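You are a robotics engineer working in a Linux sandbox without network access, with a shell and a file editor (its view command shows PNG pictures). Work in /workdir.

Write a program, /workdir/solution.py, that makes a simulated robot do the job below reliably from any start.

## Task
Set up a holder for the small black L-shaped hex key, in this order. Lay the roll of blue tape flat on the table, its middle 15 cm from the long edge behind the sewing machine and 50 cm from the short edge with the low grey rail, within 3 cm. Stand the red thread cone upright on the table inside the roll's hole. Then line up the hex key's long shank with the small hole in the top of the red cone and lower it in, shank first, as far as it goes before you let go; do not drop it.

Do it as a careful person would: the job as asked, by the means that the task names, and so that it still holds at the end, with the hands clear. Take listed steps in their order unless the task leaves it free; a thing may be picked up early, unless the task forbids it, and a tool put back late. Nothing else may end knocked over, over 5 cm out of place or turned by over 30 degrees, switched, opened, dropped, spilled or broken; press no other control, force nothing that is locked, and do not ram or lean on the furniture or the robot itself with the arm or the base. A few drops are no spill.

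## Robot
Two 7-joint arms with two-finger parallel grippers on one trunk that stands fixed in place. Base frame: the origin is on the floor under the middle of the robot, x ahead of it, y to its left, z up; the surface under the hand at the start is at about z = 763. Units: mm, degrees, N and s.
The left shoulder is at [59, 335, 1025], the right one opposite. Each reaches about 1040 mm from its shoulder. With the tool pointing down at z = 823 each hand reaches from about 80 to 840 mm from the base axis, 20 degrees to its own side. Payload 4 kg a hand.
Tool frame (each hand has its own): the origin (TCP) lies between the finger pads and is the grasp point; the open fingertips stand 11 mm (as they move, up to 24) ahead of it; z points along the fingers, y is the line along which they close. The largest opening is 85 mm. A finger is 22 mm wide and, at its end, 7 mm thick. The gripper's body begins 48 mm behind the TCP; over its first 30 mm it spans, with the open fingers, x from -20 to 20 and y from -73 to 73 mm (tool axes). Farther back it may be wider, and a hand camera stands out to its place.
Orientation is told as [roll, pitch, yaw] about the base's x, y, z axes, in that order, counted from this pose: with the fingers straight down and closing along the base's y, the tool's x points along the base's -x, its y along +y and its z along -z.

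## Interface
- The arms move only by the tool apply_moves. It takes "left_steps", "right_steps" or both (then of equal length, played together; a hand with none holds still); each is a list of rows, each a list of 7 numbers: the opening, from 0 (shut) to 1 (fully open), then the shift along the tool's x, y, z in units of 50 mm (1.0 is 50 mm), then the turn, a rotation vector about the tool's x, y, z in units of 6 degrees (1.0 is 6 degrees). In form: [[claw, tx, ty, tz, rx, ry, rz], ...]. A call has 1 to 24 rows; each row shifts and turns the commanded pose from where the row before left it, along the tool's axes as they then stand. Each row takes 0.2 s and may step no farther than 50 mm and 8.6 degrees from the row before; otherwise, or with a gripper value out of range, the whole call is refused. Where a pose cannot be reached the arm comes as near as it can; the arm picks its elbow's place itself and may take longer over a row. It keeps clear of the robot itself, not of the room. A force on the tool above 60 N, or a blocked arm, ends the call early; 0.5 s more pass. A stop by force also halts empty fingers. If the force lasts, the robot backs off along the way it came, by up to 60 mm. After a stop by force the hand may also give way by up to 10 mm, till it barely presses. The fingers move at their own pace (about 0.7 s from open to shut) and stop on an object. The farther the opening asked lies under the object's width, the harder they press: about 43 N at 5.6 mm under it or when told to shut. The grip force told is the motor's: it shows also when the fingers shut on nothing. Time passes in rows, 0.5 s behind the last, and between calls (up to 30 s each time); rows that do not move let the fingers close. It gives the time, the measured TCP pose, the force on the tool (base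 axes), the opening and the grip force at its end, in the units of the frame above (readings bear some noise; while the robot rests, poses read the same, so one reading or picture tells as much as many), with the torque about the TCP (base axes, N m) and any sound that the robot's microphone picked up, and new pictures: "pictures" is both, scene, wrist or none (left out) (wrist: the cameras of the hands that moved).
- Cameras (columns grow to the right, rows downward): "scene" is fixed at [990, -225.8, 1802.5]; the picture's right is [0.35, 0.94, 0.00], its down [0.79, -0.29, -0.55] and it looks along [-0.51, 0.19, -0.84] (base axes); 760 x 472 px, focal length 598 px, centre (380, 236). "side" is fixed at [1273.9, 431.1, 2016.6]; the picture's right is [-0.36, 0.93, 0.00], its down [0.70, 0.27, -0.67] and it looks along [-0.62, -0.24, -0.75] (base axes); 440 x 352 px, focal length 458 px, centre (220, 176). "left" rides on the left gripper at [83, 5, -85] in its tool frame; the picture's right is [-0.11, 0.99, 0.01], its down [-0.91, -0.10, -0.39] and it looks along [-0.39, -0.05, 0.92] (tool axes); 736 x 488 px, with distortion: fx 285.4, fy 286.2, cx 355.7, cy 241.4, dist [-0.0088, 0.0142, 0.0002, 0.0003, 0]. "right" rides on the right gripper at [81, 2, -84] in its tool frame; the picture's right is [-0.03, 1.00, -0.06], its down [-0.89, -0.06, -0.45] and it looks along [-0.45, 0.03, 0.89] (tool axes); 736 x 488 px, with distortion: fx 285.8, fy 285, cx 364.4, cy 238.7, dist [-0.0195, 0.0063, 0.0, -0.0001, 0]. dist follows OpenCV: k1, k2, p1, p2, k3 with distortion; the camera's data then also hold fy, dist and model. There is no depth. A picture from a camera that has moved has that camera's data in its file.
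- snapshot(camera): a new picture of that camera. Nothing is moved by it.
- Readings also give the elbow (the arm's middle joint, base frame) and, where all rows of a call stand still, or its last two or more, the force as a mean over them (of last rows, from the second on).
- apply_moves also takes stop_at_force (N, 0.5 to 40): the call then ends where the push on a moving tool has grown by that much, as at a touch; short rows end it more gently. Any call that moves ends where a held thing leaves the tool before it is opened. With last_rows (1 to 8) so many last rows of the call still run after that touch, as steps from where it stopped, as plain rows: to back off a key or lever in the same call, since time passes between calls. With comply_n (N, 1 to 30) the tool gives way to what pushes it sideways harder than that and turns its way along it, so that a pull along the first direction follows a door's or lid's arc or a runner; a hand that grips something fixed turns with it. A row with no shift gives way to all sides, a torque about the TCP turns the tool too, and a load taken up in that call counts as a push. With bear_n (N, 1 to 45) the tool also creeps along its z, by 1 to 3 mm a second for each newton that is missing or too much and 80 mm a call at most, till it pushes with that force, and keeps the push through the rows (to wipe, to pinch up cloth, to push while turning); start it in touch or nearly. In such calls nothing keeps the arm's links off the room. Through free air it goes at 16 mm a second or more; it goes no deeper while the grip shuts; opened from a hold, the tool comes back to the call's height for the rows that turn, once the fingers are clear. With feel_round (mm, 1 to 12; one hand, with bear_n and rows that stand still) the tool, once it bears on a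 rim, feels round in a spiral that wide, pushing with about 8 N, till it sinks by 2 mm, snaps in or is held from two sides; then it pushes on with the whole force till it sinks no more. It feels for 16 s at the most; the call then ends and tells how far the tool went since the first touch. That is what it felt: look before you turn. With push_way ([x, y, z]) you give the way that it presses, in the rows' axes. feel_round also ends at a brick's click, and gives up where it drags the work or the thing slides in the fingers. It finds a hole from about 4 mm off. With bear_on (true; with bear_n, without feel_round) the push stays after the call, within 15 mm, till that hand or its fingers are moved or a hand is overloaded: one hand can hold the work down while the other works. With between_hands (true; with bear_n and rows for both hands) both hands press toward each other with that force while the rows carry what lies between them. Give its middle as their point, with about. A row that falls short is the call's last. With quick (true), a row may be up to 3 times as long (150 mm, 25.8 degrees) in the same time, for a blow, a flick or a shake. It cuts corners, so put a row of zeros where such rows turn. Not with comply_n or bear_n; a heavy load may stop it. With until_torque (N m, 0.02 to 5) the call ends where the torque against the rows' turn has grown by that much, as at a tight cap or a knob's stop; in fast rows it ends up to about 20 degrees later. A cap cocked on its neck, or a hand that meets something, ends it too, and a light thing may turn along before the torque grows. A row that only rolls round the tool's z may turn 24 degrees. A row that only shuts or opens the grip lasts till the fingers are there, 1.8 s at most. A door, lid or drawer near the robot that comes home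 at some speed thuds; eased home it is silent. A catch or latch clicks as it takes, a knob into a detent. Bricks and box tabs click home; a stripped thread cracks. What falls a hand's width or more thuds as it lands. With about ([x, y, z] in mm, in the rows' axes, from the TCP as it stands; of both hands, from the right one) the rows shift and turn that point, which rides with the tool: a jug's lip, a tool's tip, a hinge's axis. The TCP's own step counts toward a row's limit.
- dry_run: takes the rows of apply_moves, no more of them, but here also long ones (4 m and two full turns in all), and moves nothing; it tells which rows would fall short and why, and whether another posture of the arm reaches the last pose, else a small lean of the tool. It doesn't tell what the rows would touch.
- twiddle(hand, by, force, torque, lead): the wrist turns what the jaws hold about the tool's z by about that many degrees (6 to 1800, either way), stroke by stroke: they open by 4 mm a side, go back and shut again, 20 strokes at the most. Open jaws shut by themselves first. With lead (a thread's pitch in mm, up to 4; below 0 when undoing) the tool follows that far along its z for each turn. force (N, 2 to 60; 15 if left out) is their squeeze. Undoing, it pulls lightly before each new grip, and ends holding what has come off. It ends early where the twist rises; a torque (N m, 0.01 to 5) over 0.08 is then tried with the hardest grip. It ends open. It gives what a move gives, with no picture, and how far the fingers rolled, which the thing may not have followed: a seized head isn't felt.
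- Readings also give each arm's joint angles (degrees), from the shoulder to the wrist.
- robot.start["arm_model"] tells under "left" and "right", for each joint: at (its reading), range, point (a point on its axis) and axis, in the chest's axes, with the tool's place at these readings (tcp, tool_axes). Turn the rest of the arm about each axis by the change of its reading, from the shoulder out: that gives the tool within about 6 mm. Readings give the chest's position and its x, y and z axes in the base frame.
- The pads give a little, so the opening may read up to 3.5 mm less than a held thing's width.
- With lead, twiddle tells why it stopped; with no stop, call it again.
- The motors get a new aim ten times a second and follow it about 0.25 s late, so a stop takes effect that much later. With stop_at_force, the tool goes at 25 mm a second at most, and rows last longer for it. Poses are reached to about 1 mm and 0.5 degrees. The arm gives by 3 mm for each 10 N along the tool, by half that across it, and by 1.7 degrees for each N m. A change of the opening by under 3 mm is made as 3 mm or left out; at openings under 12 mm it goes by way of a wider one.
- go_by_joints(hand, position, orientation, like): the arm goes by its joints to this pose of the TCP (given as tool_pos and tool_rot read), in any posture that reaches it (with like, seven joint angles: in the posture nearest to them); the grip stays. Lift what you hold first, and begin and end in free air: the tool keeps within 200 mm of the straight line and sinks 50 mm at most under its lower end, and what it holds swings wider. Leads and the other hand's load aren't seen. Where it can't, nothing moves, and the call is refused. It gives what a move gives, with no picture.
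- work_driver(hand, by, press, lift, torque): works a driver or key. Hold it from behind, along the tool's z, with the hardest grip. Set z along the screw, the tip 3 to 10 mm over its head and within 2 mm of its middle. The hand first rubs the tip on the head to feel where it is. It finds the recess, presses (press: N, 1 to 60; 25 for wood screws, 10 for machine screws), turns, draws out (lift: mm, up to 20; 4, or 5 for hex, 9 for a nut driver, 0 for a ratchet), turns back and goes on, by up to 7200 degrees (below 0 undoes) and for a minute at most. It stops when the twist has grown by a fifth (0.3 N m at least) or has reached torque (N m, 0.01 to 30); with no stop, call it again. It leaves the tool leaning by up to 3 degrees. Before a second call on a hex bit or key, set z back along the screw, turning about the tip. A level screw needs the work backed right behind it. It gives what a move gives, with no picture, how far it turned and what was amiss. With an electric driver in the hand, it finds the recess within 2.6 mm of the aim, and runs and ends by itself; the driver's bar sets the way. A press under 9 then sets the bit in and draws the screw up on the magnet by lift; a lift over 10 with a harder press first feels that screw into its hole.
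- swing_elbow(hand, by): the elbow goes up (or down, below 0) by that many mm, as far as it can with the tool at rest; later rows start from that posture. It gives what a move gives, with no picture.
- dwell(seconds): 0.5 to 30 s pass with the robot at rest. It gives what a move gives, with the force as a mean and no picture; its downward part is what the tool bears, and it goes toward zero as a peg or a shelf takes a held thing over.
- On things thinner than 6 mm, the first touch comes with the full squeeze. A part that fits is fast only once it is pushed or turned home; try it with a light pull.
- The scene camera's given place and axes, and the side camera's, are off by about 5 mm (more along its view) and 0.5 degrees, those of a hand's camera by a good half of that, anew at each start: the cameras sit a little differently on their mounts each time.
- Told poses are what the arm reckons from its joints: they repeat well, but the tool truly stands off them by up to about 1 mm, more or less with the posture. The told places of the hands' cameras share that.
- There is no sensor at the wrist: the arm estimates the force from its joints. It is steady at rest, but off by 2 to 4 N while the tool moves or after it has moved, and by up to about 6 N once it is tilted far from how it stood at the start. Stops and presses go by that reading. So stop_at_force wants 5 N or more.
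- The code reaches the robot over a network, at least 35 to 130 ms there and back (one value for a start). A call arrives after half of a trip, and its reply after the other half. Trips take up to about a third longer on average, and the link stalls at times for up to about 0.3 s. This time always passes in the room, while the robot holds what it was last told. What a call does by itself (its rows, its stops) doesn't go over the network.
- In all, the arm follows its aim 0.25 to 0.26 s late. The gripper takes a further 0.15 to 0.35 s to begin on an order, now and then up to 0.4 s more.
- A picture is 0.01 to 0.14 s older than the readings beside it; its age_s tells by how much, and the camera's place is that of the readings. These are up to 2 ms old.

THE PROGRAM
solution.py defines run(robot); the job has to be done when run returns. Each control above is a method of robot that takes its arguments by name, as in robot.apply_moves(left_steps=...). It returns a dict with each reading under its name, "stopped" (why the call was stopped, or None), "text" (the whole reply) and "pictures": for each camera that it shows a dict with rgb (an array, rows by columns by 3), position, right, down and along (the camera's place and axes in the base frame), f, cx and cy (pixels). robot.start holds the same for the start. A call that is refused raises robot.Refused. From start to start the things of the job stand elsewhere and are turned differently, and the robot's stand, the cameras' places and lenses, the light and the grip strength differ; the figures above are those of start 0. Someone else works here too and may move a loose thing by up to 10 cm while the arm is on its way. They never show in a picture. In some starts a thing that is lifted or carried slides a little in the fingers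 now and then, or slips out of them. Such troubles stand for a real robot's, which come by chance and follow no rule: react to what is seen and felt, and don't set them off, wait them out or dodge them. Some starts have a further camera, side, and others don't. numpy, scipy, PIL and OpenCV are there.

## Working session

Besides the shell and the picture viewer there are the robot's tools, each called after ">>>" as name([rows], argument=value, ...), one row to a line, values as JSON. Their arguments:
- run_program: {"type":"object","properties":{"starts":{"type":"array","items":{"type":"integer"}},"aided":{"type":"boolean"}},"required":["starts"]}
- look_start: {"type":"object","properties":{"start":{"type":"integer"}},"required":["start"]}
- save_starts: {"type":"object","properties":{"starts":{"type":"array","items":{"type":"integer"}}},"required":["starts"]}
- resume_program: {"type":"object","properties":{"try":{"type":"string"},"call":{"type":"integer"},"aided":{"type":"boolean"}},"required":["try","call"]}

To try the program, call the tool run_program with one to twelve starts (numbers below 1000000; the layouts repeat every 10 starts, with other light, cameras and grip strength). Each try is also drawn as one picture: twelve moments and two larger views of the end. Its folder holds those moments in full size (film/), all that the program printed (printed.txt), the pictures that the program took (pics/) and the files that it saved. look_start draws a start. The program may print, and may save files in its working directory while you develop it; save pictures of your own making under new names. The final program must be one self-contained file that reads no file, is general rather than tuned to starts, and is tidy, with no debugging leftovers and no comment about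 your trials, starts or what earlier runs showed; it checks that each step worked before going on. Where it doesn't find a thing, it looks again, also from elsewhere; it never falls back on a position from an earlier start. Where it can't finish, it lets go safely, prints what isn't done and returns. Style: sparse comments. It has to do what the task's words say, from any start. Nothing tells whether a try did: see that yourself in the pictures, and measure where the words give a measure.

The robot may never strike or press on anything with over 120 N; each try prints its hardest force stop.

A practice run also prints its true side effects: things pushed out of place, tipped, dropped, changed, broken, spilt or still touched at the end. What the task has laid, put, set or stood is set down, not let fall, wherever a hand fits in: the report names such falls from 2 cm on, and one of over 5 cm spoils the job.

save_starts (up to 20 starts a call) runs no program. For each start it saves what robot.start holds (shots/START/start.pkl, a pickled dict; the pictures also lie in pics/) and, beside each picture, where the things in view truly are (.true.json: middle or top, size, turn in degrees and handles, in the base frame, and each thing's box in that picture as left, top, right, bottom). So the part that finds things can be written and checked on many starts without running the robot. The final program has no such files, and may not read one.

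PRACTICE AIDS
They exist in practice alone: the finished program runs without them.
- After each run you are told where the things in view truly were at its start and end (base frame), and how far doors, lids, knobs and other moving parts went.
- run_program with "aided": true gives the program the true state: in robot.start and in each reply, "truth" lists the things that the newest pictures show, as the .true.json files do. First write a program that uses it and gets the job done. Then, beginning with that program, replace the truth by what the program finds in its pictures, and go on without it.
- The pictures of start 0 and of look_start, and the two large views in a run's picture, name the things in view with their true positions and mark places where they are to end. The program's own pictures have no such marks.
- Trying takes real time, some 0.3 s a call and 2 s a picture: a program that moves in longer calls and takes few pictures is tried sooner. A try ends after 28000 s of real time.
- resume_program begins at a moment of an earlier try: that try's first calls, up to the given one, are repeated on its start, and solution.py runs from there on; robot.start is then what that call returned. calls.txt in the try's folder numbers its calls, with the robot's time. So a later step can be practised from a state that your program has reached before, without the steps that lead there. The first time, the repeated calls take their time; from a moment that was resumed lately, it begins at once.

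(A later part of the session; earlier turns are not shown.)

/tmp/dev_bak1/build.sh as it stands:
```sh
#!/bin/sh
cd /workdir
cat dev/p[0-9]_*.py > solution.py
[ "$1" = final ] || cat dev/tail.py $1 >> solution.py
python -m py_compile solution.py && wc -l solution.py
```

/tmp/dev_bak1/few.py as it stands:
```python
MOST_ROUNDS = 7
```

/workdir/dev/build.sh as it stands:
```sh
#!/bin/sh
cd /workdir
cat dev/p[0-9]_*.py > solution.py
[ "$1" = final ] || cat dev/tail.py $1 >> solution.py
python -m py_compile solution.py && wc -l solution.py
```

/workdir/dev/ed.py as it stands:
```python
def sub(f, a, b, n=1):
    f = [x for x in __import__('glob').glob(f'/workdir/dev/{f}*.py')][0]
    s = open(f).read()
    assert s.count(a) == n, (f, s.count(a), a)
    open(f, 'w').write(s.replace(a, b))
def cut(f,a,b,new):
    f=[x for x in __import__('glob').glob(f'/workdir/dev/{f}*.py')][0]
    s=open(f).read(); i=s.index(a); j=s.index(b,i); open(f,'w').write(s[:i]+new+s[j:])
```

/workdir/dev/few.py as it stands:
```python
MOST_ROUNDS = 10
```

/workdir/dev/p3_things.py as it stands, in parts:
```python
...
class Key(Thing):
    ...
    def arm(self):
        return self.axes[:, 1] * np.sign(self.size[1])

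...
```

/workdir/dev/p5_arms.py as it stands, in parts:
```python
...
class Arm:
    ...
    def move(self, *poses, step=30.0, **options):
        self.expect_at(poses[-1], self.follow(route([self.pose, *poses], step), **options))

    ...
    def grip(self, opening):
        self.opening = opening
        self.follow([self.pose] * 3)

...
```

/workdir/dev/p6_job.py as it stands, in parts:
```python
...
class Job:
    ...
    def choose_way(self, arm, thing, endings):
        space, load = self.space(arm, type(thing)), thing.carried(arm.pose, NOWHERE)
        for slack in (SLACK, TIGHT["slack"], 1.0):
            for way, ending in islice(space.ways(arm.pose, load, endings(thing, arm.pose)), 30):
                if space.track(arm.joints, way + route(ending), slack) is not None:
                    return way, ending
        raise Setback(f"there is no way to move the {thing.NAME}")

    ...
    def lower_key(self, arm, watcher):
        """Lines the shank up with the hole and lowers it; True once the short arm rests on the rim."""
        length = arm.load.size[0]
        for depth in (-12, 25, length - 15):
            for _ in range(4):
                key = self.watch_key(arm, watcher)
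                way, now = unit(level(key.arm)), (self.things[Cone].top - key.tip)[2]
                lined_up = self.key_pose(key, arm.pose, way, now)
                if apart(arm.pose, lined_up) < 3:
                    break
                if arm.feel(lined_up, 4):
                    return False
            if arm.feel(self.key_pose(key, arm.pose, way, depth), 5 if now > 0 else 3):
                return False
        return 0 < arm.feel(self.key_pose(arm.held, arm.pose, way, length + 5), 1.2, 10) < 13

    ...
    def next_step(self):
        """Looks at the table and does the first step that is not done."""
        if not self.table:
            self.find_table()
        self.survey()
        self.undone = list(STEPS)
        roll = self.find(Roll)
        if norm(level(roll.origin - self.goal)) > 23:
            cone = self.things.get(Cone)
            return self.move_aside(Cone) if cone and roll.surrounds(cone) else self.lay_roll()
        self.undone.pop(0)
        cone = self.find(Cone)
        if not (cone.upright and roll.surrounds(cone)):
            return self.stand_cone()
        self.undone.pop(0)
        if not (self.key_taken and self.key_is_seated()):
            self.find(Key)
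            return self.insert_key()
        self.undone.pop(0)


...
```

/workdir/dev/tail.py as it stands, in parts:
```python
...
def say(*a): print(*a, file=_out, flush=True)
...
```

```bash
cd /workdir && dev/build.sh dev/few.py
```

```text
1865 solution.py
```

>>> run_program(starts=[150,151,152,153,154,155,156,157,158,159], aided=true)

```text
start 150: the program ran to its end; ended at 341 s after 199 calls; force stops 0; side effects: none; picture: runs/033_start150/film.png
truly, at the start (base frame, mm): masking tape middle [488.0, 192.0, 775.0], turned 116.0 degrees; table's back leaf top [391.0, 80.0, 763.0], turned 95.0 degrees; red thread cone middle [327.0, 84.0, 822.0], turned 39.0 degrees; hex key middle [551.0, -67.0, 764.0], turned -113.0 degrees; blue thread cone middle [400.0, 334.0, 822.0], turned 102.0 degrees; brown patch middle [697.0, -169.0, 865.0], its own corners [[767.0, -223.0, 865.0], [738.0, -90.0, 865.0], [628.0, -114.0, 865.0], [657.0, -247.0, 865.0]], 100% lying open; brown patch middle [699.0, -169.0, 862.0], its own corners [[767.0, -222.0, 862.0], [746.0, -95.0, 862.0], [635.0, -109.0, 862.0], [652.0, -243.0, 862.0]], 100% lying open; brown patch middle [700.0, -169.0, 864.0], its own corners [[762.0, -232.0, 864.0], [757.0, -103.0, 864.0], [639.0, -106.0, 864.0], [650.0, -241.0, 864.0]], 100% lying open; tied bundle of patches middle [696.0, -170.0, 847.0], turned 96.0 degrees; tied bundle of patches middle [698.0, -167.0, 816.0], turned 98.0 degrees; tied bundle of patches middle [696.0, -166.0, 781.0], turned 97.0 degrees; brown thread cone middle [566.0, 526.0, 849.0], turned 95.0 degrees
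truly, at the end (base frame, mm): masking tape middle [408.0, -23.0, 775.0], turned 118.0 degrees; table's back leaf top [391.0, 80.0, 763.0], turned 95.0 degrees; red thread cone middle [407.0, -23.0, 822.0], turned 38.0 degrees; hex key middle [382.0, -26.0, 837.0], turned 6.0 degrees; blue thread cone middle [400.0, 334.0, 822.0], turned 102.0 degrees; brown thread cone middle [566.0, 526.0, 849.0], turned 95.0 degrees; brown patch middle [697.0, -169.0, 865.0], its own corners [[767.0, -223.0, 865.0], [738.0, -90.0, 865.0], [628.0, -114.0, 865.0], [657.0, -247.0, 865.0]], 100% lying open; brown patch middle [699.0, -169.0, 862.0], its own corners [[767.0, -222.0, 862.0], [746.0, -95.0, 862.0], [635.0, -109.0, 862.0], [652.0, -243.0, 862.0]], 100% lying open; brown patch middle [700.0, -169.0, 864.0], its own corners [[762.0, -232.0, 864.0], [757.0, -103.0, 864.0], [639.0, -106.0, 864.0], [650.0, -241.0, 864.0]], 100% lying open; brown patch middle [695.0, -361.0, 781.0], its own corners [[725.0, -444.0, 781.0], [771.0, -316.0, 781.0], [665.0, -278.0, 781.0], [619.0, -406.0, 781.0]], 100% lying open; tied bundle of patches middle [696.0, -170.0, 847.0], turned 96.0 degrees; brown patch middle [697.0, -363.0, 780.0], its own corners [[731.0, -444.0, 780.0], [770.0, -314.0, 780.0], [656.0, -286.0, 780.0], [623.0, -411.0, 780.0]], 100% lying open; tied bundle of patches middle [699.0, -362.0, 771.0], turned 67.0 degrees
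truly, parts that move: foot lifter lever turns from 0 (shut) to 80 (open) degrees: 80 at the start, 80 to 80 on the way, 80 at the end; foot pressure knob turns from -180 (shut) to 180 (open) degrees: 0 at the start, 0 to 0 on the way, 0 at the end; presser foot slides from 0 (shut) to 12 (open) mm: 12 at the start, 12 to 12 on the way, 12 at the end; thread take-up lever turns from -2 (shut) to 58 (open) degrees: 0 at the start, 0 to 0 on the way, 0 at the end; winder latch turns from 0 (shut) to 22 (open) degrees: 0 at the start, 0 to 0 on the way, 0 at the end
The holder is set up, with the key in it.

start 151: the program ran to its end; ended at 251 s after 149 calls; force stops 0; side effects: none; picture: runs/033_start151/film.png
truly, at the start (base frame, mm): masking tape middle [706.0, -33.0, 765.0], turned -5.0 degrees; table's back leaf top [739.0, 37.0, 752.0], turned 45.0 degrees; red thread cone middle [803.0, 217.0, 811.0], turned 128.0 degrees; hex key middle [413.0, -147.0, 753.0], turned 124.0 degrees
truly, at the end (base frame, mm): masking tape middle [668.0, -42.0, 765.0], turned -6.0 degrees; table's back leaf top [739.0, 37.0, 752.0], turned 45.0 degrees; red thread cone middle [667.0, -42.0, 811.0], turned 128.0 degrees; hex key middle [663.0, -18.0, 826.0], turned -80.0 degrees; blue thread cone middle [957.0, 207.0, 811.0], turned 86.0 degrees; brown patch middle [597.0, -480.0, 768.0], its own corners [[553.0, -556.0, 768.0], [680.0, -509.0, 768.0], [641.0, -403.0, 768.0], [513.0, -451.0, 768.0]], 100% lying open; brown patch middle [597.0, -482.0, 767.0], its own corners [[557.0, -560.0, 767.0], [681.0, -507.0, 767.0], [629.0, -401.0, 767.0], [512.0, -457.0, 767.0]], 100% lying open; tied bundle of patches middle [599.0, -483.0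, 759.0], turned 17.0 degrees; brown patch middle [746.0, -358.0, 856.0], its own corners [[749.0, -446.0, 856.0], [832.0, -338.0, 856.0], [743.0, -269.0, 856.0], [660.0, -377.0, 856.0]], 100% lying open; brown patch middle [746.0, -359.0, 854.0], its own corners [[750.0, -445.0, 853.0], [834.0, -347.0, 854.0], [751.0, -271.0, 854.0], [659.0, -370.0, 854.0]], 100% lying open; brown patch middle [747.0, -360.0, 855.0], its own corners [[739.0, -448.0, 855.0], [834.0, -360.0, 855.0], [756.0, -272.0, 855.0], [660.0, -368.0, 855.0]], 100% lying open; tied bundle of patches middle [744.0, -357.0, 837.0], turned 46.0 degrees
truly, parts that move: foot lifter lever turns from 0 (shut) to 80 (open) degrees: 80 at the start, 80 to 80 on the way, 80 at the end; foot pressure knob turns from -180 (shut) to 180 (open) degrees: 0 at the start, 0 to 0 on the way, 0 at the end; presser foot slides from 0 (shut) to 12 (open) mm: 12 at the start, 12 to 12 on the way, 12 at the end; thread take-up lever turns from -2 (shut) to 58 (open) degrees: 0 at the start, 0 to 0 on the way, 0 at the end
The holder is set up, with the key in it.

start 152: the program ran to its end; ended at 301 s after 160 calls; force stops 0; side effects: none; picture: runs/033_start152/film.png
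truly, at the start (base frame, mm): masking tape middle [476.0, 206.0, 768.0], turned 108.0 degrees; table's back leaf top [362.0, 120.0, 757.0], turned 89.0 degrees; red thread cone middle [331.0, 270.0, 816.0], turned 120.0 degrees; hex key middle [332.0, -113.0, 758.0], turned -104.0 degrees; blue thread cone middle [386.0, 380.0, 816.0], turned 117.0 degrees; brown patch middle [643.0, -156.0, 859.0], its own corners [[708.0, -217.0, 859.0], [691.0, -82.0, 859.0], [580.0, -96.0, 859.0], [596.0, -230.0, 859.0]], 100% lying open; brown patch middle [645.0, -157.0, 856.0], its own corners [[708.0, -216.0, 856.0], [699.0, -87.0, 856.0], [586.0, -91.0, 856.0], [591.0, -226.0, 856.0]], 100% lying open; brown patch middle [646.0, -157.0, 858.0], its own corners [[702.0, -226.0, 858.0], [709.0, -96.0, 858.0], [591.0, -88.0, 858.0], [589.0, -224.0, 858.0]], 100% lying open; tied bundle of patches middle [641.0, -157.0, 839.0], turned 91.0 degrees; brown thread cone middle [579.0, 548.0, 843.0], turned 89.0 degrees; tied bundle of patches middle [644.0, -155.0, 807.0], turned 92.0 degrees; tied bundle of patches middle [643.0, -154.0, 774.0], turned 92.0 degrees; brown thread cone middle [614.0, 638.0, 843.0], turned 89.0 degrees; foot lifter lever middle [764.0, 84.0, 872.0], turned to 80.0 degrees (shut 0.0, open 80.0)
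truly, at the end (base frame, mm): masking tape middle [369.0, 11.0, 768.0], turned 106.0 degrees; table's back leaf top [362.0, 120.0, 757.0], turned 89.0 degrees; red thread cone middle [368.0, 10.0, 816.0], turned 119.0 degrees; hex key middle [344.0, 9.0, 831.0], turned -2.0 degrees; blue thread cone middle [386.0, 380.0, 816.0], turned 117.0 degrees; brown thread cone middle [579.0, 548.0, 843.0], turned 89.0 degrees; brown patch middle [623.0, -348.0, 775.0], its own corners [[645.0, -433.0, 775.0], [703.0, -311.0, 775.0], [601.0, -263.0, 775.0], [543.0, -385.0, 776.0]], 100% lying open; brown patch middle [624.0, -350.0, 774.0], its own corners [[650.0, -434.0, 774.0], [702.0, -309.0, 774.0], [591.0, -269.0, 774.0], [546.0, -391.0, 774.0]], 100% lying open; brown patch middle [643.0, -156.0, 859.0], its own corners [[708.0, -217.0, 859.0], [691.0, -82.0, 859.0], [580.0, -96.0, 859.0], [596.0, -230.0, 859.0]], 100% lying open; brown patch middle [645.0, -157.0, 856.0], its own corners [[708.0, -216.0, 856.0], [699.0, -87.0, 856.0], [586.0, -91.0, 856.0], [591.0, -226.0, 856.0]], 100% lying open; brown patch middle [646.0, -157.0, 858.0], its own corners [[702.0, -226.0, 858.0], [709.0, -96.0, 858.0], [591.0, -88.0, 858.0], [589.0, -224.0, 858.0]], 100% lying open; tied bundle of patches middle [627.0, -349.0, 765.0], turned 62.0 degrees
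truly, parts that move: foot lifter lever turns from 0 (shut) to 80 (open) degrees: 80 at the start, 80 to 80 on the way, 80 at the end; foot pressure knob turns from -180 (shut) to 180 (open) degrees: 0 at the start, 0 to 0 on the way, 0 at the end; winder latch turns from 0 (shut) to 22 (open) degrees: 0 at the start, 0 to 0 on the way, 0 at the end
The holder is set up, with the key in it.

start 153: the program ran to its end; ended at 257 s after 160 calls; force stops 0; side effects: none; picture: runs/033_start153/film.png
truly, at the start (base frame, mm): masking tape middle [733.0, 197.0, 770.0], turned 108.0 degrees; table's back leaf top [621.0, 147.0, 758.0], turned 92.0 degrees; red thread cone middle [532.0, 157.0, 817.0], turned 130.0 degrees; hex key middle [581.0, -180.0, 760.0], turned -29.0 degrees
truly, at the end (base frame, mm): masking tape middle [635.0, 32.0, 770.0], turned 107.0 degrees; table's back leaf top [621.0, 147.0, 758.0], turned 92.0 degrees; red thread cone middle [634.0, 32.0, 817.0], turned 131.0 degrees; hex key middle [610.0, 31.0, 833.0], turned 3.0 degrees; blue thread cone middle [653.0, 409.0, 817.0], turned 129.0 degrees; brown thread cone middle [817.0, 584.0, 844.0], turned 92.0 degrees; brown patch middle [916.0, -116.0, 861.0], its own corners [[983.0, -173.0, 861.0], [960.0, -40.0, 861.0], [849.0, -58.0, 861.0], [872.0, -192.0, 861.0]], 100% lying open; brown patch middle [917.0, -116.0, 858.0], its own corners [[983.0, -173.0, 858.0], [968.0, -44.0, 858.0], [856.0, -53.0, 858.0], [867.0, -188.0, 858.0]], 100% lying open; brown patch middle [919.0, -116.0, 859.0], its own corners [[978.0, -182.0, 859.0], [978.0, -53.0, 859.0], [860.0, -51.0, 859.0], [865.0, -186.0, 859.0]], 100% lying open; brown patch middle [905.0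, -308.0, 776.0], its own corners [[931.0, -392.0, 776.0], [983.0, -267.0, 776.0], [878.0, -224.0, 776.0], [827.0, -350.0, 776.0]], 100% lying open; brown patch middle [906.0, -310.0, 775.0], its own corners [[937.0, -392.0, 775.0], [982.0, -264.0, 775.0], [869.0, -231.0, 775.0], [830.0, -355.0, 775.0]], 100% lying open; tied bundle of patches middle [914.0, -117.0, 841.0], turned 93.0 degrees
truly, parts that move: foot lifter lever turns from 0 (shut) to 80 (open) degrees: 80 at the start, 80 to 80 on the way, 80 at the end; foot pressure knob turns from -180 (shut) to 180 (open) degrees: 0 at the start, 0 to 0 on the way, 0 at the end; winder latch turns from 0 (shut) to 22 (open) degrees: 0 at the start, 0 to 0 on the way, 0 at the end; presser foot slides from 0 (shut) to 12 (open) mm: 12 at the start, 12 to 12 on the way, 12 at the end
The holder is set up, with the key in it.

start 154: the program ran to its end; ended at 311 s after 163 calls; force stops 0; side effects: none; picture: runs/033_start154/film.png
truly, at the start (base frame, mm): masking tape middle [293.0, -53.0, 770.0], turned -156.0 degrees; table's back leaf top [357.0, 28.0, 758.0], turned 87.0 degrees; red thread cone middle [294.0, 283.0, 817.0], turned -136.0 degrees; hex key middle [468.0, -277.0, 760.0], turned 127.0 degrees; blue thread cone middle [407.0, 281.0, 817.0], turned 90.0 degrees; brown patch middle [629.0, -258.0, 863.0], its own corners [[690.0, -321.0, 863.0], [679.0, -186.0, 863.0], [567.0, -195.0, 863.0], [578.0, -331.0, 863.0]], 100% lying open; brown patch middle [630.0, -259.0, 860.0], its own corners [[691.0, -321.0, 860.0], [686.0, -191.0, 860.0], [574.0, -191.0, 860.0], [573.0, -327.0, 860.0]], 100% lying open; brown patch middle [631.0, -259.0, 861.0], its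 own corners [[684.0, -330.0, 861.0], [696.0, -201.0, 861.0], [578.0, -189.0, 861.0], [572.0, -324.0, 861.0]], 100% lying open; tied bundle of patches middle [627.0, -259.0, 844.0], turned 89.0 degrees; tied bundle of patches middle [630.0, -257.0, 812.0], turned 90.0 degrees; foot pressure knob middle [815.0, -36.0, 1030.0], turned to 0.0 degrees (shut -180.0, open 180.0); foot lifter lever middle [758.0, -23.0, 873.0], turned to 80.0 degrees (shut 0.0, open 80.0); tied bundle of patches middle [628.0, -256.0, 777.0], turned 90.0 degrees; brown thread cone middle [588.0, 448.0, 844.0], turned 87.0 degrees
truly, at the end (base frame, mm): masking tape middle [360.0, -81.0, 770.0], turned -156.0 degrees; table's back leaf top [357.0, 28.0, 758.0], turned 87.0 degrees; red thread cone middle [359.0, -80.0, 817.0], turned -136.0 degrees; hex key middle [380.0, -88.0, 833.0], turned 156.0 degrees; blue thread cone middle [407.0, 281.0, 817.0], turned 90.0 degrees; brown thread cone middle [588.0, 448.0, 844.0], turned 87.0 degrees; brown patch middle [629.0, -258.0, 863.0], its own corners [[690.0, -321.0, 863.0], [679.0, -186.0, 863.0], [567.0, -195.0, 863.0], [578.0, -331.0, 863.0]], 100% lying open; brown patch middle [630.0, -259.0, 860.0], its own corners [[691.0, -321.0, 860.0], [686.0, -191.0, 860.0], [574.0, -191.0, 860.0], [573.0, -327.0, 860.0]], 100% lying open; brown patch middle [631.0, -259.0, 861.0], its own corners [[684.0, -330.0, 861.0], [696.0, -201.0, 861.0], [578.0, -189.0, 861.0], [572.0, -324.0, 861.0]], 100% lying open; brown patch middle [601.0, -449.0, 775.0], its own corners [[620.0, -535.0, 775.0], [682.0, -414.0, 775.0], [582.0, -363.0, 775.0], [520.0, -484.0, 775.0]], 100% lying open; tied bundle of patches middle [627.0, -259.0, 844.0], turned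 89.0 degrees; brown patch middle [603.0, -451.0, 773.0], its own corners [[626.0, -536.0, 773.0], [682.0, -412.0, 773.0], [572.0, -369.0, 773.0], [523.0, -489.0, 773.0]], 100% lying open; tied bundle of patches middle [605.0, -450.0, 766.0], turned 60.0 degrees
truly, parts that move: foot pressure knob turns from -180 (shut) to 180 (open) degrees: 0 at the start, 0 to 0 on the way, 0 at the end; foot lifter lever turns from 0 (shut) to 80 (open) degrees: 80 at the start, 80 to 80 on the way, 80 at the end; bobbin slide plate slides from 0 (shut) to 50 (open) mm: 0 at the start, 0 to 0 on the way, 0 at the end
The holder is set up, with the key in it.

start 155: the program ran to its end; ended at 279 s after 172 calls; force stops 0; side effects: none; picture: runs/033_start155/film.png
truly, at the start (base frame, mm): masking tape middle [418.0, 43.0, 773.0], turned 156.0 degrees; table's back leaf top [435.0, 123.0, 761.0], turned 89.0 degrees; red thread cone middle [565.0, 276.0, 820.0], turned -168.0 degrees; hex key middle [350.0, -317.0, 762.0], turned 175.0 degrees; blue thread cone middle [476.0, 382.0, 820.0], turned 107.0 degrees; brown patch middle [715.0, -155.0, 863.0], its own corners [[779.0, -215.0, 863.0], [763.0, -81.0, 863.0], [652.0, -94.0, 863.0], [667.0, -228.0, 863.0]], 100% lying open; brown patch middle [717.0, -155.0, 860.0], its own corners [[779.0, -215.0, 860.0], [771.0, -86.0, 860.0], [659.0, -89.0, 860.0], [662.0, -224.0, 860.0]], 100% lying open; brown patch middle [718.0, -155.0, 862.0], its own corners [[774.0, -224.0, 862.0], [781.0, -95.0, 862.0], [663.0, -86.0, 862.0], [661.0, -222.0, 862.0]], 100% lying open; tied bundle of patches middle [713.0, -155.0, 843.0], turned 90.0 degrees; brown thread cone middle [653.0, 550.0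, 847.0], turned 89.0 degrees; tied bundle of patches middle [716.0, -153.0, 811.0], turned 92.0 degrees; tied bundle of patches middle [715.0, -152.0, 778.0], turned 91.0 degrees; winder latch middle [909.0, 297.0, 1023.0], turned to 0.0 degrees (shut 0.0, open 22.0); gold bobbin middle [911.0, 273.0, 1025.0], turned 89.0 degrees
truly, at the end (base frame, mm): masking tape middle [440.0, 16.0, 773.0], turned 154.0 degrees; table's back leaf top [435.0, 123.0, 761.0], turned 89.0 degrees; red thread cone middle [440.0, 16.0, 820.0], turned -169.0 degrees; hex key middle [461.0, 26.0, 835.0], turned -154.0 degrees; blue thread cone middle [476.0, 382.0, 820.0], turned 107.0 degrees; brown thread cone middle [653.0, 550.0, 847.0], turned 89.0 degrees; brown patch middle [696.0, -346.0, 779.0], its own corners [[717.0, -431.0, 779.0], [776.0, -309.0, 779.0], [674.0, -260.0, 779.0], [615.0, -383.0, 779.0]], 100% lying open; brown patch middle [696.0, -347.0, 778.0], its own corners [[722.0, -431.0, 778.0], [774.0, -306.0, 778.0], [663.0, -267.0, 778.0], [618.0, -388.0, 778.0]], 100% lying open; brown patch middle [715.0, -155.0, 863.0], its own corners [[779.0, -215.0, 863.0], [763.0, -81.0, 863.0], [652.0, -94.0, 863.0], [667.0, -228.0, 863.0]], 100% lying open; brown patch middle [717.0, -155.0, 860.0], its own corners [[779.0, -215.0, 860.0], [771.0, -86.0, 860.0], [659.0, -89.0, 860.0], [662.0, -224.0, 860.0]], 100% lying open; tied bundle of patches middle [698.0, -347.0, 769.0], turned 61.0 degrees; brown patch middle [718.0, -155.0, 862.0], its own corners [[774.0, -224.0, 862.0], [781.0, -95.0, 862.0], [663.0, -86.0, 862.0], [661.0, -222.0, 862.0]], 100% lying open
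truly, parts that move: winder latch turns from 0 (shut) to 22 (open) degrees: 0 at the start, 0 to 0 on the way, 0 at the end; foot lifter lever turns from 0 (shut) to 80 (open) degrees: 80 at the start, 80 to 80 on the way, 80 at the end; foot pressure knob turns from -180 (shut) to 180 (open) degrees: 0 at the start, 0 to 0 on the way, 0 at the end; handwheel turns from 0 (shut) to 360 (open) degrees: -0 at the start, -0 to -0 on the way, -0 at the end; presser foot slides from 0 (shut) to 12 (open) mm: 12 at the start, 12 to 12 on the way, 12 at the end
The holder is set up, with the key in it.

start 156: the program ran to its end; ended at 299 s after 169 calls; force stops 0; side effects: none; picture: runs/033_start156/film.png
truly, at the start (base frame, mm): masking tape middle [338.0, 21.0, 766.0], turned -111.0 degrees; table's back leaf top [360.0, 65.0, 755.0], turned 88.0 degrees; red thread cone middle [452.0, 156.0, 814.0], turned -100.0 degrees; hex key middle [461.0, -204.0, 756.0], turned -125.0 degrees; blue thread cone middle [394.0, 324.0, 814.0], turned 128.0 degrees; brown patch middle [636.0, -217.0, 856.0], its own corners [[699.0, -279.0, 856.0], [685.0, -144.0, 856.0], [573.0, -155.0, 856.0], [587.0, -290.0, 856.0]], 100% lying open; gold bobbin middle [838.0, 207.0, 1019.0], turned 88.0 degrees; brown patch middle [638.0, -218.0, 854.0], its own corners [[699.0, -278.0, 854.0], [693.0, -149.0, 854.0], [581.0, -151.0, 854.0], [582.0, -286.0, 854.0]], 100% lying open; brown patch middle [639.0, -218.0, 855.0], its own corners [[693.0, -288.0, 855.0], [702.0, -158.0, 855.0], [585.0, -148.0, 855.0], [581.0, -283.0, 855.0]], 100% lying open; winder latch middle [837.0, 231.0, 1016.0], turned to 0.0 degrees (shut 0.0, open 22.0); brown thread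 cone middle [584.0, 489.0, 841.0], turned 88.0 degrees; tied bundle of patches middle [634.0, -218.0, 836.0], turned 89.0 degrees
truly, at the end (base frame, mm): masking tape middle [362.0, -42.0, 766.0], turned -109.0 degrees; table's back leaf top [360.0, 65.0, 755.0], turned 88.0 degrees; red thread cone middle [361.0, -42.0, 814.0], turned -100.0 degrees; hex key middle [337.0, -42.0, 829.0], turned 0.0 degrees; blue thread cone middle [394.0, 324.0, 814.0], turned 128.0 degrees; brown thread cone middle [584.0, 489.0, 841.0], turned 88.0 degrees; brown patch middle [612.0, -408.0, 772.0], its own corners [[633.0, -494.0, 772.0], [693.0, -372.0, 772.0], [591.0, -322.0, 772.0], [532.0, -444.0, 772.0]], 100% lying open; brown patch middle [614.0, -409.0, 770.0], its own corners [[639.0, -494.0, 770.0], [692.0, -370.0, 770.0], [582.0, -329.0, 770.0], [535.0, -450.0, 770.0]], 100% lying open; brown patch middle [636.0, -217.0, 856.0], its own corners [[699.0, -279.0, 856.0], [685.0, -144.0, 856.0], [573.0, -155.0, 856.0], [587.0, -290.0, 856.0]], 100% lying open; brown patch middle [638.0, -218.0, 854.0], its own corners [[699.0, -278.0, 854.0], [693.0, -149.0, 854.0], [581.0, -151.0, 854.0], [582.0, -286.0, 854.0]], 100% lying open; brown patch middle [639.0, -218.0, 855.0], its own corners [[693.0, -288.0, 855.0], [702.0, -158.0, 855.0], [585.0, -148.0, 855.0], [581.0, -283.0, 855.0]], 100% lying open; tied bundle of patches middle [616.0, -409.0, 762.0], turned 61.0 degrees
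truly, parts that move: winder latch turns from 0 (shut) to 22 (open) degrees: 0 at the start, 0 to 0 on the way, 0 at the end; foot lifter lever turns from 0 (shut) to 80 (open) degrees: 80 at the start, 80 to 80 on the way, 80 at the end; foot pressure knob turns from -180 (shut) to 180 (open) degrees: 0 at the start, 0 to 0 on the way, 0 at the end; presser foot slides from 0 (shut) to 12 (open) mm: 12 at the start, 12 to 12 on the way, 12 at the end
The holder is set up, with the key in it.

start 157: the program ran to its end; ended at 344 s after 212 calls; force stops 0; side effects: none; picture: runs/033_start157/film.png
truly, at the start (base frame, mm): masking tape middle [450.0, 67.0, 773.0], turned 60.0 degrees; table's back leaf top [402.0, 143.0, 760.0], turned 91.0 degrees; red thread cone middle [305.0, 195.0, 819.0], turned 170.0 degrees; hex key middle [403.0, -180.0, 761.0], turned -157.0 degrees; blue thread cone middle [436.0, 414.0, 819.0], turned 33.0 degrees
truly, at the end (base frame, mm): masking tape middle [413.0, 36.0, 773.0], turned 60.0 degrees; table's back leaf top [402.0, 143.0, 760.0], turned 91.0 degrees; red thread cone middle [413.0, 37.0, 819.0], turned 170.0 degrees; hex key middle [389.0, 36.0, 834.0], turned 2.0 degrees; blue thread cone middle [436.0, 414.0, 819.0], turned 33.0 degrees; brown patch middle [678.0, -317.0, 778.0], its own corners [[703.0, -401.0, 778.0], [756.0, -276.0, 778.0], [653.0, -232.0, 778.0], [600.0, -357.0, 778.0]], 100% lying open; brown patch middle [680.0, -318.0, 777.0], its own corners [[709.0, -401.0, 777.0], [756.0, -274.0, 777.0], [644.0, -238.0, 777.0], [604.0, -361.0, 777.0]], 100% lying open; brown patch middle [693.0, -124.0, 863.0], its own corners [[759.0, -182.0, 862.0], [738.0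, -48.0, 862.0], [627.0, -65.0, 863.0], [648.0, -199.0, 863.0]], 100% lying open; brown patch middle [694.0, -124.0, 860.0], its own corners [[759.0, -181.0, 860.0], [746.0, -53.0, 860.0], [634.0, -60.0, 860.0], [643.0, -196.0, 860.0]], 100% lying open; brown patch middle [696.0, -124.0, 861.0], its own corners [[754.0, -191.0, 861.0], [756.0, -62.0, 861.0], [638.0, -58.0, 861.0], [641.0, -193.0, 861.0]], 100% lying open; brown thread cone middle [603.0, 578.0, 846.0], turned 91.0 degrees; tied bundle of patches middle [691.0, -125.0, 845.0], turned 93.0 degrees; tied bundle of patches middle [683.0, -317.0, 768.0], turned 64.0 degrees
truly, parts that move: foot lifter lever turns from 0 (shut) to 80 (open) degrees: 80 at the start, 80 to 80 on the way, 80 at the end
The holder is set up, with the key in it.

start 158: the program ran to its end; ended at 370 s after 202 calls; force stops 0; side effects: none; picture: runs/033_start158/film.png
truly, at the start (base frame, mm): masking tape middle [370.0, 212.0, 764.0], turned 72.0 degrees; table's back leaf top [388.0, 94.0, 752.0], turned 88.0 degrees; red thread cone middle [390.0, 89.0, 811.0], turned -96.0 degrees; hex key middle [350.0, -187.0, 753.0], turned -61.0 degrees; brown patch middle [657.0, -193.0, 860.0], its own corners [[720.0, -255.0, 859.0], [707.0, -120.0, 859.0], [595.0, -130.0, 860.0], [607.0, -265.0, 860.0]], 100% lying open; brown patch middle [657.0, -193.0, 857.0], its own corners [[717.0, -255.0, 857.0], [714.0, -126.0, 857.0], [602.0, -125.0, 857.0], [600.0, -260.0, 857.0]], 100% lying open; brown patch middle [660.0, -193.0, 858.0], its own corners [[713.0, -263.0, 858.0], [724.0, -134.0, 858.0], [607.0, -122.0, 858.0], [601.0, -258.0, 858.0]], 100% lying open; tied bundle of patches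 middle [658.0, -193.0, 840.0], turned 89.0 degrees; blue thread cone middle [426.0, 343.0, 811.0], turned 78.0 degrees; tied bundle of patches middle [661.0, -191.0, 806.0], turned 90.0 degrees; tied bundle of patches middle [660.0, -189.0, 771.0], turned 90.0 degrees; foot pressure knob middle [846.0, 31.0, 1023.0], turned to 0.0 degrees (shut -180.0, open 180.0)
truly, at the end (base frame, mm): masking tape middle [393.0, -17.0, 764.0], turned 71.0 degrees; table's back leaf top [388.0, 94.0, 752.0], turned 88.0 degrees; red thread cone middle [392.0, -17.0, 811.0], turned -96.0 degrees; hex key middle [369.0, -15.0, 826.0], turned -7.0 degrees; blue thread cone middle [426.0, 343.0, 811.0], turned 78.0 degrees; brown thread cone middle [619.0, 514.0, 838.0], turned 88.0 degrees; brown patch middle [657.0, -193.0, 860.0], its own corners [[720.0, -255.0, 859.0], [707.0, -120.0, 859.0], [595.0, -130.0, 860.0], [607.0, -265.0, 860.0]], 100% lying open; brown patch middle [657.0, -193.0, 857.0], its own corners [[717.0, -255.0, 857.0], [714.0, -126.0, 857.0], [602.0, -125.0, 857.0], [600.0, -260.0, 857.0]], 100% lying open; brown patch middle [660.0, -193.0, 858.0], its own corners [[713.0, -263.0, 858.0], [724.0, -134.0, 858.0], [607.0, -122.0, 858.0], [601.0, -258.0, 858.0]], 100% lying open; brown patch middle [633.0, -383.0, 770.0], its own corners [[653.0, -469.0, 770.0], [714.0, -348.0, 770.0], [614.0, -297.0, 770.0], [552.0, -418.0, 770.0]], 100% lying open; brown patch middle [635.0, -384.0, 769.0], its own corners [[658.0, -469.0, 769.0], [714.0, -346.0, 769.0], [604.0, -303.0, 769.0], [555.0, -423.0, 769.0]], 100% lying open; tied bundle of patches middle [658.0, -193.0, 840.0], turned 89.0 degrees; tied bundle of patches middle [637.0, -384.0, 760.0], turned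 60.0 degrees
truly, parts that move: foot pressure knob turns from -180 (shut) to 180 (open) degrees: 0 at the start, 0 to 0 on the way, 0 at the end; foot lifter lever turns from 0 (shut) to 80 (open) degrees: 80 at the start, 80 to 80 on the way, 80 at the end; winder latch turns from 0 (shut) to 22 (open) degrees: 0 at the start, 0 to 0 on the way, 0 at the end; bobbin slide plate slides from 0 (shut) to 50 (open) mm: 0 at the start, 0 to 0 on the way, 0 at the end
The holder is set up, with the key in it.

start 159: the program ran to its end; ended at 355 s after 207 calls; force stops 0; side effects: none; picture: runs/033_start159/film.png
truly, at the start (base frame, mm): masking tape middle [500.0, 0.0, 767.0], turned 141.0 degrees; table's back leaf top [401.0, 81.0, 754.0], turned 93.0 degrees; red thread cone middle [402.0, 222.0, 814.0], turned -17.0 degrees; hex key middle [367.0, -359.0, 756.0], turned 156.0 degrees; blue thread cone middle [408.0, 348.0, 814.0], turned 138.0 degrees
truly, at the end (base frame, mm): masking tape middle [415.0, -26.0, 767.0], turned 140.0 degrees; table's back leaf top [401.0, 81.0, 754.0], turned 93.0 degrees; red thread cone middle [413.0, -26.0, 814.0], turned -17.0 degrees; hex key middle [436.0, -34.0, 829.0], turned 160.0 degrees; blue thread cone middle [408.0, 348.0, 814.0], turned 138.0 degrees; brown thread cone middle [587.0, 523.0, 841.0], turned 93.0 degrees; brown patch middle [702.0, -175.0, 855.0], its own corners [[770.0, -231.0, 855.0], [744.0, -98.0, 855.0], [634.0, -119.0, 855.0], [659.0, -252.0, 855.0]], 100% lying open; brown patch middle [695.0, -368.0, 771.0], its own corners [[723.0, -451.0, 771.0], [772.0, -325.0, 771.0], [666.0, -284.0, 771.0], [618.0, -411.0, 771.0]], 100% lying open;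 brown patch middle [696.0, -369.0, 770.0], its own corners [[728.0, -451.0, 770.0], [771.0, -322.0, 770.0], [657.0, -291.0, 770.0], [621.0, -416.0, 770.0]], 100% lying open; brown patch middle [703.0, -176.0, 852.0], its own corners [[770.0, -231.0, 852.0], [752.0, -103.0, 852.0], [640.0, -114.0, 852.0], [654.0, -249.0, 852.0]], 100% lying open; brown patch middle [705.0, -176.0, 853.0], its own corners [[765.0, -240.0, 853.0], [762.0, -111.0, 853.0], [644.0, -111.0, 853.0], [652.0, -246.0, 853.0]], 100% lying open
truly, parts that move: foot lifter lever turns from 0 (shut) to 80 (open) degrees: 80 at the start, 80 to 80 on the way, 80 at the end; foot pressure knob turns from -180 (shut) to 180 (open) degrees: 0 at the start, 0 to 0 on the way, 0 at the end; presser foot slides from 0 (shut) to 12 (open) mm: 12 at the start, 12 to 12 on the way, 12 at the end; bobbin slide plate slides from 0 (shut) to 50 (open) mm: 0 at the start, 0 to 0 on the way, 0 at the end
The holder is set up, with the key in it.
```

```bash
cd /workdir && for d in runs/033*; do echo "$(basename $d) $(grep 'goal ERR' $d/dev.txt | cut -d']' -f1)] strokes $(grep -c '== sweep' $d/dev.txt) false $(grep -c 'close_in False' $d/dev.txt) setb $(grep -c SETBACK $d/dev.txt) lower $(grep -c '== lower' $d/dev.txt)"; done
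python - <<'EOF'
import glob,re,numpy as np
for d in sorted(glob.glob('runs/029*')+glob.glob('runs/03*')):
    try: L=open(d+'/dev.txt').read().split('\n')
    except: continue
    first=False;o=[]
    for l in L:
        if l.startswith('== pick_up'): first=True
        if l.startswith(' hold'):
            m=re.search(r'moved \[([^]]*)\] \[([^]]*)\]',l); a=np.array(m[1].split(),float);b=np.array(m[2].split(),float)
            if not first and (abs(a).max()>3 or abs(b).max()>3): o.append('%s %s %s'%(l[6:13],a,b))
            first=False
    if o: print(d[5:],'; '.join(o))
EOF
```

```text
033_start150 goal ERR [-2.8  2.4  0.5] strokes 5 false 0 setb 0 lower 1
033_start151 goal ERR [-1.6  4.8  0.2] strokes 2 false 0 setb 0 lower 1
033_start152 goal ERR [-0.9  0.2 -1.5] strokes 3 false 0 setb 0 lower 1
033_start153 goal ERR [-1.2 -5.  -0.3] strokes 3 false 0 setb 0 lower 1
033_start154 goal ERR [-1.5  1.1  0.5] strokes 3 false 0 setb 0 lower 1
033_start155 goal ERR [-2.8  2.   0.3] strokes 2 false 2 setb 0 lower 1
033_start156 goal ERR [-3.4  3.5  0.4] strokes 4 false 0 setb 0 lower 1
033_start157 goal ERR [-2.7  1.4  1. ] strokes 6 false 2 setb 0 lower 1
033_start158 goal ERR [-1.2 -1.5  0. ] strokes 5 false 3 setb 0 lower 1
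033_start159 goal ERR [-2.8  1.9  0.9] strokes 5 false 2 setb 0 lower 1
029_start107 hex key [-0.4 -0.3 -1.1] [-4.2 -0.2 -1.9]; hex key [-0.9  0.5  1.7] [ 4.9 -1.1  2.2]; hex key [ 0.7 -0.2 -1.1] [-4.   0.7 -1.8]; hex key [ 1.  -1.2 -1.5] [3.6 1.  1.8]; hex key [-0.9 -0.1  2.4] [ 4.5 -1.5  2.3]
032_start145 hex key [ 2.  -0.4  1.3] [-4.1  0.8  0.4]; hex key [1.  0.2 0.2] [-3.4  0.2 -0.1]; hex key [ 0.9 -4.9  0.3] [13.1  0.1  0.3]; hex key [0.1 5.2 0.6] [-19.7  -0.   -0.3]
033_start155 hex key [0.6 2.2 0.6] [-5.4  0.1 -0.1]; hex key [ 0.1 -0.1  0. ] [ 5.5 -0.1  0.2]; hex key [ 0.6 -2.4 -0.9] [ 6.8 -0.4  0.4]; hex key [0.3 2.3 0.3] [-5.1 -0.1 -0.1]
```

```bash
cd /workdir && for r in 032_start145 033_start155; do echo $r; sed -n '/== lower_key/,/== release/p' runs/$r/dev.txt | grep -v cone_in | sed 's/size \[[^]]*\]//; s/ q \[.*\]//; s/  */ /g' | cut -c1-190; done
```

```text
032_start145
== lower_key
 hold hex key at [455.9 11.1 949.3] tilt 1.1 ERR [-0.1 -0.9 0.3] true tilt 91 size 95.0 shares ['0.50', '0.75'] moved [-1.2 0.3 -0.2] [-1.3 -0. -0.4]
 #152 apply left t 274.4 [466. 35.5 995.2] F [-2.2, 1.4, 0.6] w 3.2 41.2 
 feel short 0.0
 hold hex key at [455.4 16.4 949.8] tilt 0.5 ERR [ 0.4 -0.6 0.8] true tilt 90 size 95.0 shares ['0.50', '0.78'] moved [-0.6 0.1 -0. ] [-0.2 -0. -0.2]
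 #155 apply left t 276.8 [465.9 34.6 982.4] F [-2.0, 1.0, 2.3] w 3.2 41.5 
 feel short 0.0
 hold hex key at [456.1 16.2 936.7] tilt 0.4 ERR [ 0.1 -0.8 0.7] true tilt 89 size 95.0 shares ['0.50', '0.81'] moved [ 0.4 -0.1 -0.3] [-0.3 -0.1 0.1]
 #158 apply left t 280.9 [467.4 35.6 945.6] F [-0.6, 1.3, 2.0] w 3.2 41.2 
 feel short 0.0
 hold hex key at [461. 14. 899.9] tilt 4.3 ERR [ 4. -4. -0.1] true tilt 89 size 95.0 shares ['0.44', '0.61'] moved [ 2. -0.4 1.3] [-4.1 0.8 0.4]
 #161 apply left t 282.8 [467.3 39.7 947.1] F [-1.3, 0.6, 0.4] w 3.2 41.0 
 feel short 0.0
 hold hex key at [461.5 19. 900.4] tilt 3.3 ERR [ 5.5 -7. 0.4] true tilt 85 size 95.0 shares ['0.44', '0.67'] moved [1. 0.2 0.2] [-3.4 0.2 -0.1]
 #164 apply left t 284.6 [467. 42.1 948.8] F [-1.7, 0.4, 0.3] w 3.2 42.0 
 feel short 0.0
 hold hex key at [457.1 34.5 897.7] tilt 13.2 ERR [ 3.1 3.5 -4.3] true tilt 82 size 95.0 shares ['0.14', '0.89'] moved [ 0.9 -4.9 0.3] [13.1 0.1 0.3]
 #167 apply left t 287.4 [465.3 46.5 946.9] F [0.0, 1.6, 0.9] w 3.2 41.5 
 feel short 0.0
 hold hex key at [465.3 13.3 905.7] tilt 19.8 ERR [ 9.3 -11.7 2.7] true tilt 95 size 95.0 shares ['0.33', '0.61'] moved [0.1 5.2 0.6] [-19.7 -0. -0.3]
 #170 apply left t 290.6 [466.1 42.4 958.2] F [-0.5, 0.7, 0.4] w 3.2 40.9 
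 feel short 0.0
 #171 apply left t 293.4 [471.6 37.3 905.5] F [-2.7, 0.5, 3.3] w 2.8 40.8 
 feel short 0.0
 #172 apply left t 298.7 [468.6 41.7 884.8] F [-1.3, 2.4, 3.4] w 2.8 40.8 stopped in row 23 (left hand): the force on the tool changed by as much as was asked; the commanded pose now lies on
 feel short 9.1
== release_key
033_start155
== lower_key
 hold hex key at [453.5 26.5 949.8] tilt 0.5 ERR [ 1.5 0.5 -2.2] true tilt 89 size 95.0 shares ['0.42', '0.86'] moved [-0.8 0. -0.2] [-0.2 -0.1 0.2]
 #138 apply left t 232.6 [465.3 41.1 998.6] F [-0.7, 1.5, 0.3] w 3.1 51.4 
 feel short 0.0
 hold hex key at [456. 21.9 949.6] tilt 0.4 ERR [ 2. -0.1 -2.4] true tilt 89 size 95.0 shares ['0.36', '0.89'] moved [-0.5 -0.3 0.1] [0.2 0. 0.5]
 #141 apply left t 234.6 [466.3 40.8 985.9] F [0.5, 0.8, 1.0] w 3.1 51.3 
 feel short 0.0
 hold hex key at [457.3 21. 936.9] tilt 0.7 ERR [ 1.3 0. -3.1] true tilt 89 size 95.0 shares ['0.39', '0.89'] moved [-0.2 -0.2 0.1] [-0.2 -0. 0.4]
 #144 apply left t 238.1 [467.5 41.8 948.4] F [1.2, 2.2, 0.7] w 3.1 51.1 
 feel short 0.0
 hold hex key at [460.2 17.7 902. ] tilt 5.4 ERR [ 4.2 -4.3 -0. ] true tilt 89 size 95.0 shares ['0.28', '0.64'] moved [0.6 2.2 0.6] [-5.4 0.1 -0.1]
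 #147 apply left t 239.6 [467.1 44.5 950.2] F [-0.7, -0.4, 0.0] w 3.1 51.3 
 feel short 0.0
 hold hex key at [456.5 28.8 902.2] tilt 5.7 ERR [ 2.5 0.8 -0.8] true tilt 84 size 95.0 shares ['0.31', '0.81'] moved [ 0.1 -0.1 0. ] [ 5.5 -0.1 0.2]
 #150 apply left t 241.9 [466.9 44. 949.3] F [-0.5, 1.7, -0.7] w 3.1 51.3 
 feel short 0.0
 hold hex key at [456.9 29.7 900.6] tilt 6.4 ERR [ 0.9 6.7 -2.4] true tilt 90 size 95.0 shares ['0.06', '0.86'] moved [ 0.6 -2.4 -0.9] [ 6.8 -0.4 0.4]
 #153 apply left t 243.7 [467.3 42.9 948.7] F [-2.0, 0.7, 0.4] w 3.1 51.2 
 feel short 0.0
 hold hex key at [460.4 20. 903.9] tilt 4.7 ERR [ 3.4 2. -1.1] true tilt 95 size 95.0 shares ['0.39', '0.75'] moved [0.3 2.3 0.3] [-5.1 -0.1 -0.1]
 #156 apply left t 246.1 [466.6 43.9 949.6] F [-0.5, 0.2, 0.8] w 3.1 51.4 
 feel short 0.0
 #157 apply left t 248.9 [468.6 44.8 895.4] F [0.3, 0.9, 0.3] w 3.1 51.5 
 feel short 0.0
 #158 apply left t 252.8 [467.8 44.6 881. ] F [0.3, 3.0, 1.2] w 3.1 51.1 stopped in row 16 (left hand): the force on the tool changed by as much as was asked; the commanded pose now lies on 
 feel short 6.4
== release_key
```

```bash
cd /workdir && python - <<'EOF'
exec(open('dev/ed.py').read())
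sub('p6','for depth in (-12, 25, length - 15):','for depth in (-12, length - 15):')
sub('p6','depth), 5 if now > 0 else 3):','depth), 3):')
sub('p6','self.goal)) > 23:','self.goal)) > 22:')
EOF
cat > dev/slip.py <<'EOF'
MOST_ROUNDS = 14
_slipped = set()
def _carry(self, arm, endings):
    way, ending = self.choose_way(arm, arm.held, endings)
    kind = type(arm.load)
    if kind in _slipped:
        arm.move(*way, step=20)
    else:
        _slipped.add(kind)
        k = max(1, int(len(way) * (0.2 + 0.6 * (self.table.z * 7 % 1))))
        arm.move(*way[:k], step=20)
        say('== SLIP', kind.NAME, k, len(way))
        arm.grip(kind.WIDTH + 10)
        arm.opening = 0.0
        arm.move(*way[k - 1:], step=20)
        arm.grip(0.0)
    return ending
Job.carry = _carry
EOF
dev/build.sh dev/slip.py
```

```text
1882 solution.py
```

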